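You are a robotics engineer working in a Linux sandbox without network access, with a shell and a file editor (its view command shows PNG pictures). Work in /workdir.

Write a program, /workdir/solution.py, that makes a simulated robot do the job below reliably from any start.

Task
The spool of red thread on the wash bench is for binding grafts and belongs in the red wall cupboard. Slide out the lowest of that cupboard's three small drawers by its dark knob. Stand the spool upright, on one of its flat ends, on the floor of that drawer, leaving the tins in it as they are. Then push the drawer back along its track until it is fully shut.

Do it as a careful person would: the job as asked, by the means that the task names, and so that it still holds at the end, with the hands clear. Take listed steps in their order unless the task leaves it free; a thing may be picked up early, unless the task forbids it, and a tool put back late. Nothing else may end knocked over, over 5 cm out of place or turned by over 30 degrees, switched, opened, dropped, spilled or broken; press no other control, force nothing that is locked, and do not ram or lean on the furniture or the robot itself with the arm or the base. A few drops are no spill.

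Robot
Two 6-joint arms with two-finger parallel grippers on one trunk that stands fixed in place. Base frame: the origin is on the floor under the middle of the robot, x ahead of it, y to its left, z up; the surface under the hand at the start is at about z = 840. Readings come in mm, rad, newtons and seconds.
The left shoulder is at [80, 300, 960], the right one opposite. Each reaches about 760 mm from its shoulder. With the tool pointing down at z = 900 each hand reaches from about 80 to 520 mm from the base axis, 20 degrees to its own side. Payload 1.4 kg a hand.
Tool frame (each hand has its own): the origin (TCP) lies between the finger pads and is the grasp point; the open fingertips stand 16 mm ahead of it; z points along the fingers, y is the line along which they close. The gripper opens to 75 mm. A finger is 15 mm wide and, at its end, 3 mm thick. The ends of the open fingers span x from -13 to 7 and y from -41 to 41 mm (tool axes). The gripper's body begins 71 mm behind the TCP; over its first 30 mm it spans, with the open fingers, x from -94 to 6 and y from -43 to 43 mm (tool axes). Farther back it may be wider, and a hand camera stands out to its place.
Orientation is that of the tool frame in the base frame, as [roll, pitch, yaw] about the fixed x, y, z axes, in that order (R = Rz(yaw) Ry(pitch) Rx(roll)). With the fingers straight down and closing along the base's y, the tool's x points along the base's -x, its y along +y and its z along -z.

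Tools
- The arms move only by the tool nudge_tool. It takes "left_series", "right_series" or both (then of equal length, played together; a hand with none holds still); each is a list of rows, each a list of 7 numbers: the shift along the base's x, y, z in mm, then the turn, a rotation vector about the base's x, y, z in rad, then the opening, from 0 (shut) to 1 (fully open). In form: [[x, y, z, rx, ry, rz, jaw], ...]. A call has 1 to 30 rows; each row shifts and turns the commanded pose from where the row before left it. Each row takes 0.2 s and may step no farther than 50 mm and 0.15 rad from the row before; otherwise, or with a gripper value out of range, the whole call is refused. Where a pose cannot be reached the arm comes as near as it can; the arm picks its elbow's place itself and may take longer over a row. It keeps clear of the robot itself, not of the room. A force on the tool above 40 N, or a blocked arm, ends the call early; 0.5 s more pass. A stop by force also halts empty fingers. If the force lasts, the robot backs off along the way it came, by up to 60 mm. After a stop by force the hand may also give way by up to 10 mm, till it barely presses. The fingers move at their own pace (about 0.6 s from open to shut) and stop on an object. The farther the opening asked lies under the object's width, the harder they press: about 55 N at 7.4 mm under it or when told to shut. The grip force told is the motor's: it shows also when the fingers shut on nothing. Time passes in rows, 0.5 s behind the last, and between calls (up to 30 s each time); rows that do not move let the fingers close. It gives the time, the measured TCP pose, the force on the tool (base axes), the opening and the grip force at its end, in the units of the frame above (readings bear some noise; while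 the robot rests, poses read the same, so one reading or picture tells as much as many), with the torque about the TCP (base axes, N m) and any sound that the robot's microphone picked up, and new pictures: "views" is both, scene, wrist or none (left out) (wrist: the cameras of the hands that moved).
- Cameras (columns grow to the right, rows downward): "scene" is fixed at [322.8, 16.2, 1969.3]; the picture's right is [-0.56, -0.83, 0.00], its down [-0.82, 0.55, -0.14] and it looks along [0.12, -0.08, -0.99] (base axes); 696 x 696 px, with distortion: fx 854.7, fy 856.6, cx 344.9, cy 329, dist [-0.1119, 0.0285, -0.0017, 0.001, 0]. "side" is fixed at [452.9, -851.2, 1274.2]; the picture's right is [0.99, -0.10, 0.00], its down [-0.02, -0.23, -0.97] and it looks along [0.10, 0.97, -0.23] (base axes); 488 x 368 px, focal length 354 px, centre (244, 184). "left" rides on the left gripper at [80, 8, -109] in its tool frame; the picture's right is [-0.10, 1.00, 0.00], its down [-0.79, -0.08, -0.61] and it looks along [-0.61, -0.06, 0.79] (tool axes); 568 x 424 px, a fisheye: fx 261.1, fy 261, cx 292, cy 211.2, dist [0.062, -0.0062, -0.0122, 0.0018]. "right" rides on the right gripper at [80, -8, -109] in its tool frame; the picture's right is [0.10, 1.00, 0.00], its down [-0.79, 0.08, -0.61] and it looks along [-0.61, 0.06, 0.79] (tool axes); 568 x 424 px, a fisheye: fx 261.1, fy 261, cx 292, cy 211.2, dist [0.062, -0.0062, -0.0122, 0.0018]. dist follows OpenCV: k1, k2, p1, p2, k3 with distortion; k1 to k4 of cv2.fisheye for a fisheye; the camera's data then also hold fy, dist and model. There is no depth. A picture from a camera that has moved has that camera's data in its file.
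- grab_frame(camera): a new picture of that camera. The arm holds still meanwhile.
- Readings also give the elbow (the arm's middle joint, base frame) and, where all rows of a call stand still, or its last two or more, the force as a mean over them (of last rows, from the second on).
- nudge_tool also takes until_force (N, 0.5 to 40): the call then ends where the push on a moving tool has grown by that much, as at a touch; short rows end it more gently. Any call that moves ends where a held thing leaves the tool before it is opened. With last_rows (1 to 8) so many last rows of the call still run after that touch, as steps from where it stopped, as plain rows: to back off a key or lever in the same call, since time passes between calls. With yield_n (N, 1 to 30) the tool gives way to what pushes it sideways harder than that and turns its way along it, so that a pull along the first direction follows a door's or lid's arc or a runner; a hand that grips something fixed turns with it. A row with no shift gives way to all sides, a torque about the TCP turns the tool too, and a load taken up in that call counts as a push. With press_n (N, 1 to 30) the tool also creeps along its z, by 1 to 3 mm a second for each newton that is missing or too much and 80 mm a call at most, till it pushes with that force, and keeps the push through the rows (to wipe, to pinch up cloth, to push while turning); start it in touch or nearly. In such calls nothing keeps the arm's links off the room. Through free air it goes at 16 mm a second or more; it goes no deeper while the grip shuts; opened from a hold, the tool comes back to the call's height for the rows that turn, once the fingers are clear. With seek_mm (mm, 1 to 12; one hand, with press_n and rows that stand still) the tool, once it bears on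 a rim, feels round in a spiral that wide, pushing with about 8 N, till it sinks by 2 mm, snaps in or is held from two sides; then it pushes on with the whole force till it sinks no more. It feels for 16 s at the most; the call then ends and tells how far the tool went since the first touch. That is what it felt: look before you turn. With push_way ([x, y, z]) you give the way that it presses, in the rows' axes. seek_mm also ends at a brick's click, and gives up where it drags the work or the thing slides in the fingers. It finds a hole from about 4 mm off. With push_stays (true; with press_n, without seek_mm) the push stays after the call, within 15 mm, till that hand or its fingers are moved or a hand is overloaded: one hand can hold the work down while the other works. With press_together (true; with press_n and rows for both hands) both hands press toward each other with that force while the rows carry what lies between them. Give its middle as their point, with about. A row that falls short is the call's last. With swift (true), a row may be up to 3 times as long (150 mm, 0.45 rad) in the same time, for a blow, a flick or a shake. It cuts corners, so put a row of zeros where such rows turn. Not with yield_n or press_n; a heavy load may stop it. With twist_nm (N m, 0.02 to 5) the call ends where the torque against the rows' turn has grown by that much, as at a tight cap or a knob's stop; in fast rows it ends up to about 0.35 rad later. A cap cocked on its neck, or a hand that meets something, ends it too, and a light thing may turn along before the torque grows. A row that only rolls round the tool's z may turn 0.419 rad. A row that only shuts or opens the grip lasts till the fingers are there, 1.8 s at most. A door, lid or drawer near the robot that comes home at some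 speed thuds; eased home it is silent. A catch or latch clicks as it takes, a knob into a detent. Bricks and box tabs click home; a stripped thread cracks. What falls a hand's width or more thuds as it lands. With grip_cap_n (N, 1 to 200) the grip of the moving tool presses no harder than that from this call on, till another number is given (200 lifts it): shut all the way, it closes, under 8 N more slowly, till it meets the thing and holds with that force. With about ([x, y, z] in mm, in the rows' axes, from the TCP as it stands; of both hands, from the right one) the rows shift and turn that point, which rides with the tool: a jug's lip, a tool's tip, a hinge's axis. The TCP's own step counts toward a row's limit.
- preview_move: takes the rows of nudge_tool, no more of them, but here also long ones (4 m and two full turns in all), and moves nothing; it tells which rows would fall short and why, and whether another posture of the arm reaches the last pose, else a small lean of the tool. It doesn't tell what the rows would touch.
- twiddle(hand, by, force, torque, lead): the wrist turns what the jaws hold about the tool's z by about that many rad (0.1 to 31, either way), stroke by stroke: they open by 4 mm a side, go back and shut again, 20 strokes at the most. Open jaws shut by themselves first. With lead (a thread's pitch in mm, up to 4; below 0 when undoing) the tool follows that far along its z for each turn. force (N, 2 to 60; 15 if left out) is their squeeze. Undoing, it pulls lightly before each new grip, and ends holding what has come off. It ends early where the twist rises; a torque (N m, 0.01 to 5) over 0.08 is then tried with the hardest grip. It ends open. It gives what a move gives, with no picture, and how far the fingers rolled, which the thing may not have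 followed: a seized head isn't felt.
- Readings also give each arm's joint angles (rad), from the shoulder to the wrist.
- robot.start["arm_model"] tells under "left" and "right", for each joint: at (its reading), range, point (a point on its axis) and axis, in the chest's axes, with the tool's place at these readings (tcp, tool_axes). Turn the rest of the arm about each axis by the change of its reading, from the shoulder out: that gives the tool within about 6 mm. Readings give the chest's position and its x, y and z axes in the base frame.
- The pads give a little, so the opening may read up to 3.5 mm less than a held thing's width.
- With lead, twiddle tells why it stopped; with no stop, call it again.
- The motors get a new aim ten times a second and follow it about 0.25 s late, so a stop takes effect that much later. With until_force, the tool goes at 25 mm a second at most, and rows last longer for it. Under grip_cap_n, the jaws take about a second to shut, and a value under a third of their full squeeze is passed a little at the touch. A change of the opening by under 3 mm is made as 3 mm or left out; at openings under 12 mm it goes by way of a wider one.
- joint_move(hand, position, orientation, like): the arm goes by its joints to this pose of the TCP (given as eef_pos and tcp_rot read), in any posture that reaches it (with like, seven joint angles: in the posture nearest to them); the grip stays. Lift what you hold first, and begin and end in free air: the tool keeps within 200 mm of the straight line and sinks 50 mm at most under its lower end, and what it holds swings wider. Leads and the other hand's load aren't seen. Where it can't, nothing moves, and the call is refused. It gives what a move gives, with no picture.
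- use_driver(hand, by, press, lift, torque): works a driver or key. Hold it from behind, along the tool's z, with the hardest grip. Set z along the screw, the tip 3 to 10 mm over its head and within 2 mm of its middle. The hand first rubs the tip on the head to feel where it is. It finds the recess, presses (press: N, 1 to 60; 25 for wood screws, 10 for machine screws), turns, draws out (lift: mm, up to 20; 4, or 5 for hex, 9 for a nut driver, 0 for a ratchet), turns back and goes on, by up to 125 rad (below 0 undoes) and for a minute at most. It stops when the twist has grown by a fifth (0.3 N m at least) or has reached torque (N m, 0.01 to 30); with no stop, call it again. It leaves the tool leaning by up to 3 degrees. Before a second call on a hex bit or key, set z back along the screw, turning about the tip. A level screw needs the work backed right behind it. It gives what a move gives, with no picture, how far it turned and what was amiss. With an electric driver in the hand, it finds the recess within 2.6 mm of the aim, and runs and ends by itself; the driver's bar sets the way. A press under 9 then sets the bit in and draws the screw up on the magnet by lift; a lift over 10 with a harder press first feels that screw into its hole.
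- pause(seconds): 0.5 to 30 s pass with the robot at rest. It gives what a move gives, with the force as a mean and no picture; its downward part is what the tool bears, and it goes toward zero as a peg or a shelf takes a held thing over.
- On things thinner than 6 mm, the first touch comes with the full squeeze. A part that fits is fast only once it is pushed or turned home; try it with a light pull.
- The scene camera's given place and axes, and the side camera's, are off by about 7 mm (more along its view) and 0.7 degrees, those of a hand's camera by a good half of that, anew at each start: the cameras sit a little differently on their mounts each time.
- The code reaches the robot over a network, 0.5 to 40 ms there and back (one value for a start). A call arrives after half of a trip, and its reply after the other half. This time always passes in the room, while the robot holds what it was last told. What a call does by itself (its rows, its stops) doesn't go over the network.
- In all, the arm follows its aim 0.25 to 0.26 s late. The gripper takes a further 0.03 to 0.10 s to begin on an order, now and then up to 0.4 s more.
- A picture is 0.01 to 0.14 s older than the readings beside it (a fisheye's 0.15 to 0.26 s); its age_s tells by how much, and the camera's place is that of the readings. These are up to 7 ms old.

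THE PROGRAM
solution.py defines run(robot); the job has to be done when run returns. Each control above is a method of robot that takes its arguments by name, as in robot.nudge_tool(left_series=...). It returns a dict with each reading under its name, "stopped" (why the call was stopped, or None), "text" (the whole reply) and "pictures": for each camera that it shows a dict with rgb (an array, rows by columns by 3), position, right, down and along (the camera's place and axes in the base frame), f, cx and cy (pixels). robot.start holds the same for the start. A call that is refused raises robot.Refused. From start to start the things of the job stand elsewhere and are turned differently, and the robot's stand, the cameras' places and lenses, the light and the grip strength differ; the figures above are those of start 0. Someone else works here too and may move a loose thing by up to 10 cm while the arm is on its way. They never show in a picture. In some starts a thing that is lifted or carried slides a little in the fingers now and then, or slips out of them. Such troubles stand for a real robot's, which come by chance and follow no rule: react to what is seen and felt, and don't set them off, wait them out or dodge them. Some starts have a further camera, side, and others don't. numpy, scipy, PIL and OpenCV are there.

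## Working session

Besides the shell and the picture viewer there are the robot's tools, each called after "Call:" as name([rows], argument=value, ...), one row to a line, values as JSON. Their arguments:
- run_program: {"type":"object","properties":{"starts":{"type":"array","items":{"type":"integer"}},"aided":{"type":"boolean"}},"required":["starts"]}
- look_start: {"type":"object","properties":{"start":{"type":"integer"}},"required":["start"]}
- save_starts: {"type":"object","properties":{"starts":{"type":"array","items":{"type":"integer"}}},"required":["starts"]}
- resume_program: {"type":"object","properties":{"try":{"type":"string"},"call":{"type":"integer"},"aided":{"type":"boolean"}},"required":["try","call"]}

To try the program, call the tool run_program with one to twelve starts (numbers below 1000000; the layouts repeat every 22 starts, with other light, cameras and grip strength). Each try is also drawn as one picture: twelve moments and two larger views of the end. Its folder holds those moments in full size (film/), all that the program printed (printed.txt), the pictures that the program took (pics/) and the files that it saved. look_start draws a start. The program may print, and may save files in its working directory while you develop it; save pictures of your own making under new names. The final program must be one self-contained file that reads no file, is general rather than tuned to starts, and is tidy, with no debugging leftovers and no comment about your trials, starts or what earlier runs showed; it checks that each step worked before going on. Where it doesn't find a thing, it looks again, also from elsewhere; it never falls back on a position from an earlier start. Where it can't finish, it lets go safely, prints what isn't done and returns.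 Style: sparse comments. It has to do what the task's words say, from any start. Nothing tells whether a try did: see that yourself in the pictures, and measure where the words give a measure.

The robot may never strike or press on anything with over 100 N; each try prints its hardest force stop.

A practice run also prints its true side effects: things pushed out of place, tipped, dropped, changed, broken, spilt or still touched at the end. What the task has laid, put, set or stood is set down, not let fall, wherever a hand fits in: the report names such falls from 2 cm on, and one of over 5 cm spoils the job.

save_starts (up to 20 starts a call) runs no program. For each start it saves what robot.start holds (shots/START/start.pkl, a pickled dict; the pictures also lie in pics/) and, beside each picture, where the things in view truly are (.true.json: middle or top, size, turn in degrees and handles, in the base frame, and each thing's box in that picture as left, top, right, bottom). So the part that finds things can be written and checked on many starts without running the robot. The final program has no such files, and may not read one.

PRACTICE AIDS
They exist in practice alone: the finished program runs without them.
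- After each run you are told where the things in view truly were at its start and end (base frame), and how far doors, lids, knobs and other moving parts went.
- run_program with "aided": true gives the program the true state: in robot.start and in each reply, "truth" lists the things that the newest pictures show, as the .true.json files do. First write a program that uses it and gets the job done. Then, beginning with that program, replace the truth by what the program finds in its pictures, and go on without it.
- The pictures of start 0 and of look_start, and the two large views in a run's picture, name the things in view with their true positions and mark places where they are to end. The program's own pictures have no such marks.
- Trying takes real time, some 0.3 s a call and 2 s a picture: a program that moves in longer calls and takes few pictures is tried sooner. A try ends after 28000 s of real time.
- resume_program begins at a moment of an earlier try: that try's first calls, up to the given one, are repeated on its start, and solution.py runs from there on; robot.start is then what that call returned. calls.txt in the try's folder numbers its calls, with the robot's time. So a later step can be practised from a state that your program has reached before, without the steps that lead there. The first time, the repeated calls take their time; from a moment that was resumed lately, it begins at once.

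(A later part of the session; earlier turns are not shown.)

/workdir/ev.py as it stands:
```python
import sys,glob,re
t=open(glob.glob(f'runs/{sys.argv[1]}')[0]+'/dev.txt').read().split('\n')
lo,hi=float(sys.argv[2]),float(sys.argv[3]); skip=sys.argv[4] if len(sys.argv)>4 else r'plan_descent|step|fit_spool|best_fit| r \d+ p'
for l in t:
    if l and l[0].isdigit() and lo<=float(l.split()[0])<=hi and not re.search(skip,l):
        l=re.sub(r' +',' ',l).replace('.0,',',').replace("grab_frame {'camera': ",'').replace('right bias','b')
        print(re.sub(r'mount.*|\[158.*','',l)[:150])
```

```bash
cd /workdir && python3 ev.py 022_start0 93 165 | cut -c1-125 | head -60; echo; python3 ev.py 022_start4 94 150 | cut -c1-125 | head -40
```

```text
95 #65 'right'} [([567, -326, 855.0], 90)] 
95 spot_spool -> ([ 568.5 -326.3 855.7], [ 1. 0.2 -0. ]) b [0. 0. 1.1] twist [-1.5 -0.1 0. ] 
97 #67 'right'} [([567, -326, 855.0], 90)] 
97 spot_spool -> ([ 568.3 -333.4 855.7], [ 1. 0.2 -0. ]) b [0. 0. 1.6] twist [-1.5 -0.1 0. ] 
97 plan_grip -> (R(h12 t47 r0), [[-13.8 -3.2 6.2] [-23.1 -5.1 36.2] [-50.5 -35.4 61.2]]) 
101 #69 'right'} [([567, -326, 855.0], 90)] 
101 spot_spool -> ([ 568.9 -330.1 855.7], [ 1. 0.2 -0. ]) b [0. 0. 2.2] twist [-1.5 -0.3 0. ] 
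101 plan_grip -> (R(h12 t47 r0), [[-13.8 -3.2 6.2] [-23.1 -5.2 36.2] [-50.5 -38.7 61.2]]) 
110 #77 'right'} [([567, -326, 855.0], 90)] 
110 spot_spool -> ([ 568.9 -325.1 855.7], [ 1. 0.2 -0. ]) b [0. 0. 1.6] twist [-1.5 -0.3 0. ] 
117 #85 'right'} [([567, -326, 855.0], 90)] 
117 spot_spool -> ([ 568.8 -325.6 855.7], [1. 0.2 0. ]) b [0. 0. 1.4] twist [-1.5 -0.3 0. ] 
123 #93 'right'} [([567, -326, 855.0], 90)] 
123 spot_spool -> ([ 568.8 -325.5 855.7], [1. 0.2 0. ]) b [0. 0. 1.2] twist [-1.5 -0.3 0. ] 
130 #101 'right'} [([567, -326, 855.0], 90)] 
130 spot_spool -> ([ 568.6 -326.1 855.7], [ 1. 0.2 -0. ]) b [0. 0. 1.5] twist [-1.5 -0.3 0. ] 
157 close_in -> ([ 568.6 -326.1 855.7], [ 1. 0.2 -0. ]) 

95 #63 'right'} [([734, -319, 855.0], 90)] 
95 spot_spool -> ([ 733.5 -321.4 855.5], [-0.6 -0.8 0. ]) b [-0. -0. 0.9] twist [-3.4 2.3 0. ] 
95 plan_grip -> (R(h22 t49 r0), [[-10. -9.5 6. ] [-15.6 -11.7 36. ] [-41.5 -22.2 61. ]]) 
100 #68 'right'} [([734, -319, 855.0], 90)] 
100 spot_spool -> ([ 731.8 -319. 855.5], [-0.6 -0.8 0. ]) b [-0. -0. -1.8] twist [-3.3 2.2 0. ] 
107 #76 'right'} [([734, -319, 855.0], 90)] 
107 spot_spool -> ([ 731.5 -319.2 855.5], [-0.6 -0.8 0. ]) b [-0. -0. -2.7] twist [-3.2 2.2 0. ] 
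114 #84 'right'} [([734, -319, 855.0], 90)] 
114 spot_spool -> ([ 731.4 -320.1 855.5], [-0.6 -0.8 0. ]) b [-0. 0. -2.4] twist [-3.2 2.1 0. ] 
116 #87 'right'} [([734, -319, 855.0], 90)] 
116 spot_spool -> ([ 730.9 -321.2 855.5], [-0.6 -0.8 0. ]) b [-0. -0. -2.2] twist [-3.1 2.1 0. ] 
132 close_in -> ([ 730.9 -321.2 855.5], [-0.6 -0.8 0. ]) 
139 #110 'right'} [([711, -330, 901.0], 91)] 
139 check_hold -> None [ 0.2 0. 13. ] axis tilt -40.8 roll -0.0
139 RAISED Missed the spool is not held so that it fits into the drawer
143 #112 'right'} [([422, -335, 1001.0], 104)] 
143 check_hold -> None [ 0.2 0. 13. ] axis tilt -40.8 roll -0.0
```

```bash
cd /workdir && python3 ev.py 022_start0 101 112 'plan_descent|fit_spool|best_fit' | cut -c1-110 | head -14; echo ...; python3 ev.py 022_start0 155 215 'plan_descent|fit_spool|best_fit' | cut -c1-130 | head -64
```

```text
101 #68 r 7 p [497.9, -366.8, 908.7] F [-0.8, 1.7, -0.8] gap 74.8 []
101 #69 'right'} [([567, -326, 855.0], 90)] 
101 spot_spool -> ([ 568.9 -330.1 855.7], [ 1. 0.2 -0. ]) b [0. 0. 2.2] twist [-1.5 -0.3 0. ] 
101 plan_grip -> (R(h12 t47 r0), [[-13.8 -3.2 6.2] [-23.1 -5.2 36.2] [-50.5 -38.7 61.2]]) 
104 #70 r 8 p [526.2, -336.7, 884.9] F [-3.9, -0.6, 0.6] gap 74.8 []
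104 step -> False miss [-19.6 -1.4 -4.8] [ 2.9 -9.8 -2.3]
105 #71 r 5 p [543.2, -335.9, 891.1] F [-4.1, 0.1, -0.5] gap 74.8 []
105 step -> False miss [-2.6 -0.6 1.4] [ 1.1 -6.4 -1.1]
106 #72 r 2 p [544.6, -335, 889.5] F [-3.5, 0.3, -0.1] gap 74.8 []
106 step -> False miss [-1.2 0.3 -0.2] [ 0.6 -6.2 -0.5]
107 #73 r 2 p [546.4, -335.4, 890.2] F [-2.7, -0.2, 0.3] gap 74.8 []
107 step -> False miss [ 0.6 -0.1 0.5] [ 0.2 -6.4 -0.1]
108 #74 r 2 p [546.5, -335.2, 890.1] F [-2.4, -0.3, 0.5] gap 74.8 []
108 step -> False miss [0.7 0.1 0.4] [ 0.2 -6.4 -0.1]
...
155 #127 r 2 p [560.1, -330.4, 862.7] F [-7.2, 0.3, 14.2] gap 74.8 []
155 step -> False miss [ 5.3 -1.1 2.3] [-0.1 -5.6 -0.3]
156 #128 r 2 p [560.1, -330.4, 862.6] F [-8.3, 0, 14.1] gap 74.8 []
156 step -> False miss [ 5.3 -1.1 2.2] [-0.1 -5.6 -0.3]
157 #129 r 2 p [560.1, -330.4, 862.5] F [-7.1, 0.7, 15.7] gap 74.8 []
157 step -> False miss [ 5.3 -1.1 2.1] [-0.1 -5.6 -0.3]
157 close_in -> ([ 568.6 -326.1 855.7], [ 1. 0.2 -0. ]) 
159 #130 r 4 p [560.2, -330.6, 862.5] F [-4.8, 1.2, 16.5] gap 30.4 []
160 #131 r 7 p [555.8, -327.1, 866.5] F [4.8, 0.1, -1.1] gap 30.4 []
160 step -> False miss [ 10.3 4.2 -23.9] [ 0.9 -5.5 0.8]
162 #132 r 5 p [547.6, -327.6, 883.9] F [6, -0.9, -0.8] gap 30.4 []
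162 step -> False miss [ 2.1 3.7 -6.5] [ 0.6 -5.6 1. ]
163 #133 r 3 p [545.2, -329, 885.5] F [4.2, 0.3, -1.8] gap 30.4 []
163 step -> False miss [-0.3 2.3 -4.9] [ 0.2 -5.2 0.5]
164 #134 r 2 p [545.1, -330.7, 890.1] F [4.1, 1.1, -2.0] gap 30.4 []
164 step -> False miss [-0.4 0.6 -0.3] [-0.1 -5.6 0.2]
165 #135 r 2 p [545.2, -331.5, 890.0] F [3.1, 0, -1.2] gap 30.4 []
165 step -> False miss [-0.3 -0.2 -0.4] [-0.2 -5.5 0.1]
166 #136 r 2 p [545.2, -331.5, 890.0] F [2.8, -0.7, -0.8] gap 30.4 []
166 step -> False miss [-0.3 -0.2 -0.4] [-0.2 -5.5 0.1]
167 #137 r 2 p [545, -331.4, 889.9] F [1, 1.2, -1.6] gap 30.4 []
167 step -> False miss [-0.5 -0.1 -0.5] [-0.2 -5.4 -0. ]
168 #138 r 5 p [513.7, -365.9, 916.6] F [4.4, 0.1, 1.3] gap 30.4 []
168 step -> True miss [-4.5 -1.1 1.2] [-0.3 -5.9 -0.5]
168 #139 'right'} [([522, -363, 908.0], 90)] 
168 check_hold -> None [ 1. 0. 12.3] axis tilt 142.4 roll 0.0
168 RAISED Missed the spool is not held so that it fits into the drawer
171 #140 r 10 p [384.7, -331.3, 1020.0] F [-0.4, -1.2, -2.7] gap 30.4 []
171 #141 'right'} [([392, -332, 1010.0], 95)] 
171 check_hold -> None [ 1. 0. 12.3] axis tilt 142.4 roll 0.0
177 #142 r 27 p [489.1, -403.8, 990.7] F [2.7, 0.5, 1.2] gap 30.4 ['right hand out of reach, approached as far as the arm can: row
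179 #143 r 8 p [490.4, -404.5, 904.9] F [5.3, -0.3, 1.4] gap 30.4 []
179 step -> False miss [-29.6 8.9 -4.1] [-14.5 -3.1 7.7]
180 #144 r 4 p [507.7, -409.5, 914.4] F [-6.6, 2.4, -2.8] gap 30.4 []
180 step -> False miss [-12.3 3.9 5.4] [-11.1 -1.8 3.9]
181 #145 r 2 p [508.6, -411.2, 911.1] F [-7.2, 3.2, -2.1] gap 30.4 []
181 step -> False miss [-11.4 2.2 2.1] [-10.7 -0.6 3.9]
182 #146 r 2 p [509.7, -413.2, 908.1] F [2.5, 0.2, 1.5] gap 30.4 []
182 step -> False miss [-10.3 0.2 -0.9] [-10.5 0. 3.9]
183 #147 r 2 p [509.5, -413.3, 908.0] F [-0.8, 0.9, -0.6] gap 30.4 []
183 step -> False miss [-10.5 0.1 -1. ] [-10.5 0. 3.9]
184 #148 r 2 p [509.5, -413.4, 908.0] F [0.8, 2, 1.0] gap 30.4 []
184 step -> False miss [-10.5 0. -1. ] [-10.5 0. 3.9]
185 #149 r 2 p [508.8, -413.4, 908.4] F [-6.1, 2.2, -2.6] gap 30.4 []
185 step -> False miss [-11.2 0. -0.6] [-10.4 0.1 3.8]
187 #150 r 11 p [514.3, -416, 902.2] F [-1.5, 1.1, 0.5] gap 30.3 []
189 #151 r 3 p [514.1, -416.1, 899.5] F [-1.9, 1.1, 0.7] gap 30.3 []
190 #152 r 3 p [515.2, -416.3, 898.6] F [0.2, 0.4, 2.1] gap 30.3 []
191 #153 r 3 p [514.7, -416.3, 895.3] F [-4.1, 1, 0.4] gap 30.3 []
192 #154 r 3 p [515.7, -416.5, 894.1] F [-1, -0.2, -0.2] gap 30.3 []
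193 #155 r 3 p [515.8, -416.3, 891.0] F [-4.9, 2.2, -0.9] gap 30.3 []
194 #156 r 3 p [516.4, -416.7, 889.8] F [-4.1, 1.2, 0.1] gap 30.3 []
195 #157 r 3 p [517.2, -416.6, 887.8] F [-2.6, 0.8, 0.8] gap 30.3 []
196 #158 r 3 p [517.4, -416.9, 886.1] F [-4, 1.5, -0.6] gap 30.3 []
198 #159 r 3 p [518.7, -417.8, 885.7] F [-1, 0.7, 2.0] gap 30.3 []
199 #160 r 3 p [518.7, -417.5, 883.8] F [-3.6, 0.9, -0.4] gap 30.3 []
200 #161 r 3 p [519.7, -418, 882.6] F [-1.2, -0.6, 0.7] gap 30.3 []
201 #162 r 3 p [519.5, -417.8, 879.5] F [-6, 1.1, -0.6] gap 30.3 []
202 #163 r 3 p [519.5, -418.1, 879.4] F [-4.2, 1.1, 0.9] gap 30.3 []
203 #164 r 3 p [519.7, -418.6, 879.5] F [-0.7, 1.1, 2.7] gap 30.3 []
204 #165 r 3 p [519.8, -418.6, 879.5] F [1.2, 0.1, 3.2] gap 30.3 []
204 lower -> None miss [-0.2 -5.2 0.5] [-10.5 -0.1 3.7]
206 #166 r 4 p [521.5, -419.2, 876.7] F [-1.8, 1.6, 2.0] gap 74.8 []
208 #167 r 9 p [508.2, -414, 900.1] F [0.3, 0.3, -1.8] gap 74.8 []
```

```bash
cd /workdir && wc -l src/*.py && cat src/10_base.py
```

```text
   84 src/10_base.py
  318 src/20_vision.py
  177 src/30_arm.py
  509 src/40_job.py
   69 src/90_dev.py
   23 src/91_tip.py
 1180 total
"""Puts the spool of red thread into the lowest drawer of the red wall cupboard.

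The left hand works the drawer, the right hand carries the spool. The arms' readings are a few millimetres
and degrees off, so each hand corrects them by fitting models of the cupboard or the spool to its pictures.
Lengths are in mm, angles in rad.
"""
import contextlib
import itertools
import math
from typing import NamedTuple

import cv2
import numpy as np
from scipy.interpolate import interp1d
from scipy.ndimage import binary_opening, map_coordinates
from scipy.spatial import cKDTree
from scipy.spatial.transform import Rotation, Slerp

AHEAD, LEFT, UP = np.eye(3)
DEG = math.pi / 180
LEVEL = np.array([[0.0, 0.0, 1.0], [0.0, 1.0, 0.0], [-1.0, 0.0, 0.0]])

# The cupboard's frame: origin at the tip of the lowest knob when shut, x into the cupboard, z up.
TRAVEL = 158.0
PITCH = 88.5
KNOB = np.array([7.6, 11.0, 11.0])
FACE, PANEL_BACK, PANEL_HALF, PANEL_LOW, PANEL_TOP = 24.0, 36.0, 168.0, -29.0, 55.5
LABEL_HALF, LABEL_LOW, LABEL_TOP = 35.2, 23.7, 48.1
SEAM = 57.3
FLOOR, WALL_IN, WALL_OUT, WALL_TOP = -18.0, 151.0, 159.0, 42.0
KNOB_HEIGHT, BENCH_LEFT, BENCH_FRONT, BENCH_BACK = 317.0, -200.0, -288.0, 240.0

SPOOL_HALF, SPOOL_RADIUS = 22.0, 15.7
THREAD_HALF, THREAD_RADIUS = 17.85, 13.75
SOAP_HEIGHT = 18.0

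FULL_GAP, KNOB_GAP, RELEASE_GAP = 75.0, 56.0, 48.0
FULL_SPAN = 516.3
START_HEIGHT = 44.5
# In a good grip the spool's axis crosses the fingers' lower edge at CROSSING (tool axes), BITE under its top.
CROSSING, LYING_CROSSING, BITE = np.array([7.0, 0.0, 4.0]), np.array([1.0, 0.0, 8.0]), 13.0


class Failed(Exception):
    """A step could not be done."""


class Missed(Failed):
    """A step went wrong in a way that is worth a new try."""


class Stopped(Missed):
    """The robot ended a move early."""


class Cramped(Missed):
    """The hand can't grip the spool where it is."""


def unit(v):
    v = np.asarray(v, float)
    return v / (np.linalg.norm(v, axis=-1, keepdims=True) + 1e-12)


def rot(vector):
    return Rotation.from_rotvec(vector).as_matrix()


def rotvec(matrix):
    return Rotation.from_matrix(matrix).as_rotvec()


def aim(heading, tilt, roll=0.0):
    """Tool axes with the fingers tilted from straight down toward a heading."""
    return rot(heading * UP) @ rot(-tilt * LEFT) @ np.diag([-1.0, 1.0, -1.0]) @ rot(roll * UP)


def grid(*ranges):
    return np.array(list(itertools.product(*ranges)), float)


def box_distance(points, low, high):
    d = np.maximum(np.asarray(low) - points, points - np.asarray(high))
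    return np.linalg.norm(np.maximum(d, 0), axis=-1) + np.minimum(d.max(-1), 0)
```

```bash
cd /workdir && cat src/30_arm.py
```

```text
def hand_parts(gap):
    """The two fingers and the gripper's body as point sets in tool axes."""
    profile = ((16, 3, -8), (5, 5, -16), (-10, 7, -27), (-20, 11, -33), (-30, 15.5, -40), (-40, 20, -55),
               (-50, 23, -90), (-62, 24, -94))
    finger = np.array([[x, gap / 2 + y, z] for z, thick, back in profile for x in (7, back) for y in (0, thick)])
    return finger, finger * [1, -1, 1], grid((6, -20, -94), np.linspace(-43, 43, 5), (-62, -70, -78, -86))


def hand_points(gap):
    """Points on the right hand, its wrist and its camera, in tool axes."""
    wrist = [[-44 + 29 * math.cos(a), 29 * math.sin(a), z] for a in (-1.5, -0.7, 0, 0.7, 1.5) for z in range(-190, -80, 20)]
    stalk = grid(range(-15, 80, 8), (-12, 4), (-127, -118))
    camera = [89, -9, -121] + 12.5 * grid((-1, 0, 1), (-1, 1), (-1, 0, 1)) @ rot(-0.66 * LEFT).T
    return np.concatenate([*hand_parts(gap), wrist, stalk, camera])


WRIST_MOTOR = grid((-140, -112, -84), (-28, 0, 28), (-195, -166, -137))


class Arm:
    """One arm. Its poses are the true ones as far as known: the readings with bias and twist applied."""

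    def __init__(self, robot, side):
        self.robot, self.side = robot, side
        self.base = np.array([60.0, 300.0 if side == "left" else -300.0, robot.start["chest position"][2]])
        self.bias, self.twist = np.zeros(3), np.eye(3)
        self.read(robot.start)
        self.command, self.trim = (self.read_p, self.read_R), np.zeros(6)
        self.jaw = min(self.gap / FULL_GAP, 1.0)
        view = View(robot.start["pictures"][side])
        self.given_mount = (view.p - self.read_p) @ self.read_R
        self.mounts = []
        self.calibrate(view)

    def read(self, reply):
        self.read_p = np.array(reply[self.side + "_eef_pos"], float)
        self.read_R = Rotation.from_euler("xyz", reply[self.side + "_tcp_rot"]).as_matrix()
        self.gap = reply[self.side + "_finger_gap"]
        self.force = np.array(reply[self.side + "_contact_force"], float)

    @property
    def p(self):
        return self.read_p + self.bias

    @property
    def R(self):
        return self.twist @ self.read_R

    @property
    def mount(self):
        return self.given_mount + (np.median(self.mounts, 0) if self.mounts else 0)

    def calibrate(self, view):
        if self.gap > 50:
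            steps = (-12, -6, 0, 6, 12)
            guesses = self.mounts[-3:] if len(self.mounts) > 1 else grid(steps, steps[1:-1], steps)
            shift, share = fit_fingers(view, self.read_p, self.read_R, self.gap, guesses)
            if share > 0.7:
                self.mounts.append(shift)

    def look(self):
        view = View(self.robot.grab_frame(camera=self.side)["pictures"][self.side])
        self.calibrate(view)
        view.p, view.R = self.p + self.R @ self.mount, self.twist @ view.R
        for part in hand_parts(self.gap):
            view.cover(self.p + part @ self.R.T)
        return view

    def correct(self, shift, turn):
        """Takes over a change of the camera's place."""
        eye = self.p + self.R @ self.mount + shift
        self.twist = rot(turn) @ self.twist
        self.bias = eye - self.R @ self.mount - self.read_p

    def wrist(self, p, R):
        """For tool poses as read: the line from the shoulder to the wrist, and the way of the next link."""
        centre = p - R @ [44, 0, 166.5] - self.base
        outward = unit(centre * [1, 1, 0])
        normal = np.cross(UP, outward)
        link = unit(R[..., 2] - np.sum(R[..., 2] * normal, -1, keepdims=True) * normal)
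        return centre - 74 * link - 20 * outward, link

    def span(self, p, R):
        return np.linalg.norm(self.wrist(p - self.bias, self.twist.T @ R)[0], axis=-1)

    def posture(self, p, R):
        """Elbow and wrist for a tool pose, and the room left to the joints' limits in mm."""
        R = self.twist.T @ R
        wrist, link = self.wrist(p - self.bias, R)
        outward = unit(wrist * [1, 1, 0])
        normal = np.cross(UP, outward)
        span, slope = np.linalg.norm(wrist), math.atan2(wrist @ outward, wrist[2])
        upper = slope - math.acos(np.clip((span ** 2 + 264 ** 2 - 252.3 ** 2) / (2 * 264 * span), -1, 1))
        elbow = 264 * (math.sin(upper) * outward + math.cos(upper) * UP)
        forearm = wrist - elbow
        bend = math.atan2(np.cross(forearm, link) @ normal, forearm @ link) - 0.24
        roll = math.acos(np.clip(R[:, 0] @ np.cross(normal, link), -1, 1))
        slack = min(1.536 - abs(bend), 1.53 - abs(math.asin(R[:, 2] @ normal)), 2.06 - roll)
        shoulder = self.base + 20 * outward + self.bias
        return shoulder + elbow, shoulder + wrist, min(FULL_SPAN - span, span - 200, 100 * slack)

    def send(self, rows):
        for first in range(0, len(rows), 30):
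            series = [[*map(float, row), float(self.jaw)] for row in rows[first:first + 30]]
            reply = self.robot.nudge_tool(**{self.side + "_series": series})
            self.read(reply)
            if reply["stopped"]:
                self.command, self.trim = (self.read_p, self.read_R), np.zeros(6)
                raise Stopped(reply["stopped"])

    def move(self, *poses, pace=30.0, rigid=False):
        """Goes smoothly through poses, at most pace mm a row.

        A rigid move keeps the elbow still: near full stretch, friction makes the hand jerk when it bends.
        """
        points, turns = [self.command[0]], [self.command[1]]
        for p, R in poses:
            p, R = p - self.bias + self.trim[:3], rot(self.trim[3:]) @ self.twist.T @ R
            if rigid:
                line = self.wrist(p, R)[0]
                p = p - line + unit(line) * np.linalg.norm(self.wrist(*self.command)[0])
            points.append(p)
            turns.append(R)
        turns = Rotation.from_matrix(turns)
        lengths = np.maximum(np.linalg.norm(np.diff(points, axis=0), axis=1),
                             300 * (turns[1:] * turns[:-1].inv()).magnitude())
        marks = np.r_[0, np.cumsum(lengths + 1e-3)]
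        t = np.linspace(0, 1, math.ceil(1.5 * marks[-1] / pace) + 1)
        along = np.minimum(marks[-1] * t * t * (3 - 2 * t), marks[-1])
        path, axes = interp1d(marks, points, axis=0)(along), Slerp(marks, turns)(along)
        rows = np.c_[np.diff(path, axis=0), (axes[1:] * axes[:-1].inv()).as_rotvec()]
        self.command = points[-1], turns[-1].as_matrix()
        self.send([*rows, np.zeros(6)])

    def shift(self, offset, pace):
        """Moves the command by an offset, so that a push on something stays."""
        count = math.ceil(np.linalg.norm(offset) / pace)
        self.command = self.command[0] + offset, self.command[1]
        self.send([np.r_[offset / count, 0, 0, 0]] * count)

    def travel(self, *poses):
        self.trim = np.zeros(6)
        self.move(*poses)

    def step(self, p, R, pace, rigid=False, tolerance=0.0):
        """Moves, then leads the command by what the soft joints leave over; tells whether that is in tolerance."""
        self.move((p, R), pace=pace, rigid=rigid)
        miss = np.r_[p - self.p, rotvec(R @ self.R.T)]
        if rigid:
            outward = unit(self.wrist(*self.command)[0])
            miss[:3] -= (miss[:3] @ outward) * outward
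        if max(np.linalg.norm(miss[:3]), 100 * np.linalg.norm(miss[3:])) < tolerance:
            return True
        limit = np.repeat([18, 4 * DEG], 3)
        self.trim = np.clip(self.trim + 0.7 * miss, -limit, limit)
        return False

    def settle(self, p, R, tolerance=2.0, pace=12.0, rigid=False):
        for _ in range(7):
            if self.step(p, R, pace, rigid, tolerance):
                return

    def lower(self, p, R, doubt=5):
        """Sinks from above a pose until the hand meets something, which is expected within doubt of that pose."""
        stalls = 0
        for depth in np.arange(-doubt - 1, doubt + 11, 2):
            before = self.p[2]
            self.move((p - depth * UP, R), pace=2, rigid=True)
            stalls = stalls + 1 if before - self.p[2] < 0.8 and self.p[2] < p[2] + doubt else 0
            if stalls >= 1.5 + doubt / 10 or self.p[2] < p[2] - doubt - 1:
                return

    def grip(self, gap):
        self.jaw = gap / FULL_GAP
        self.send(np.zeros((4, 6)))
```

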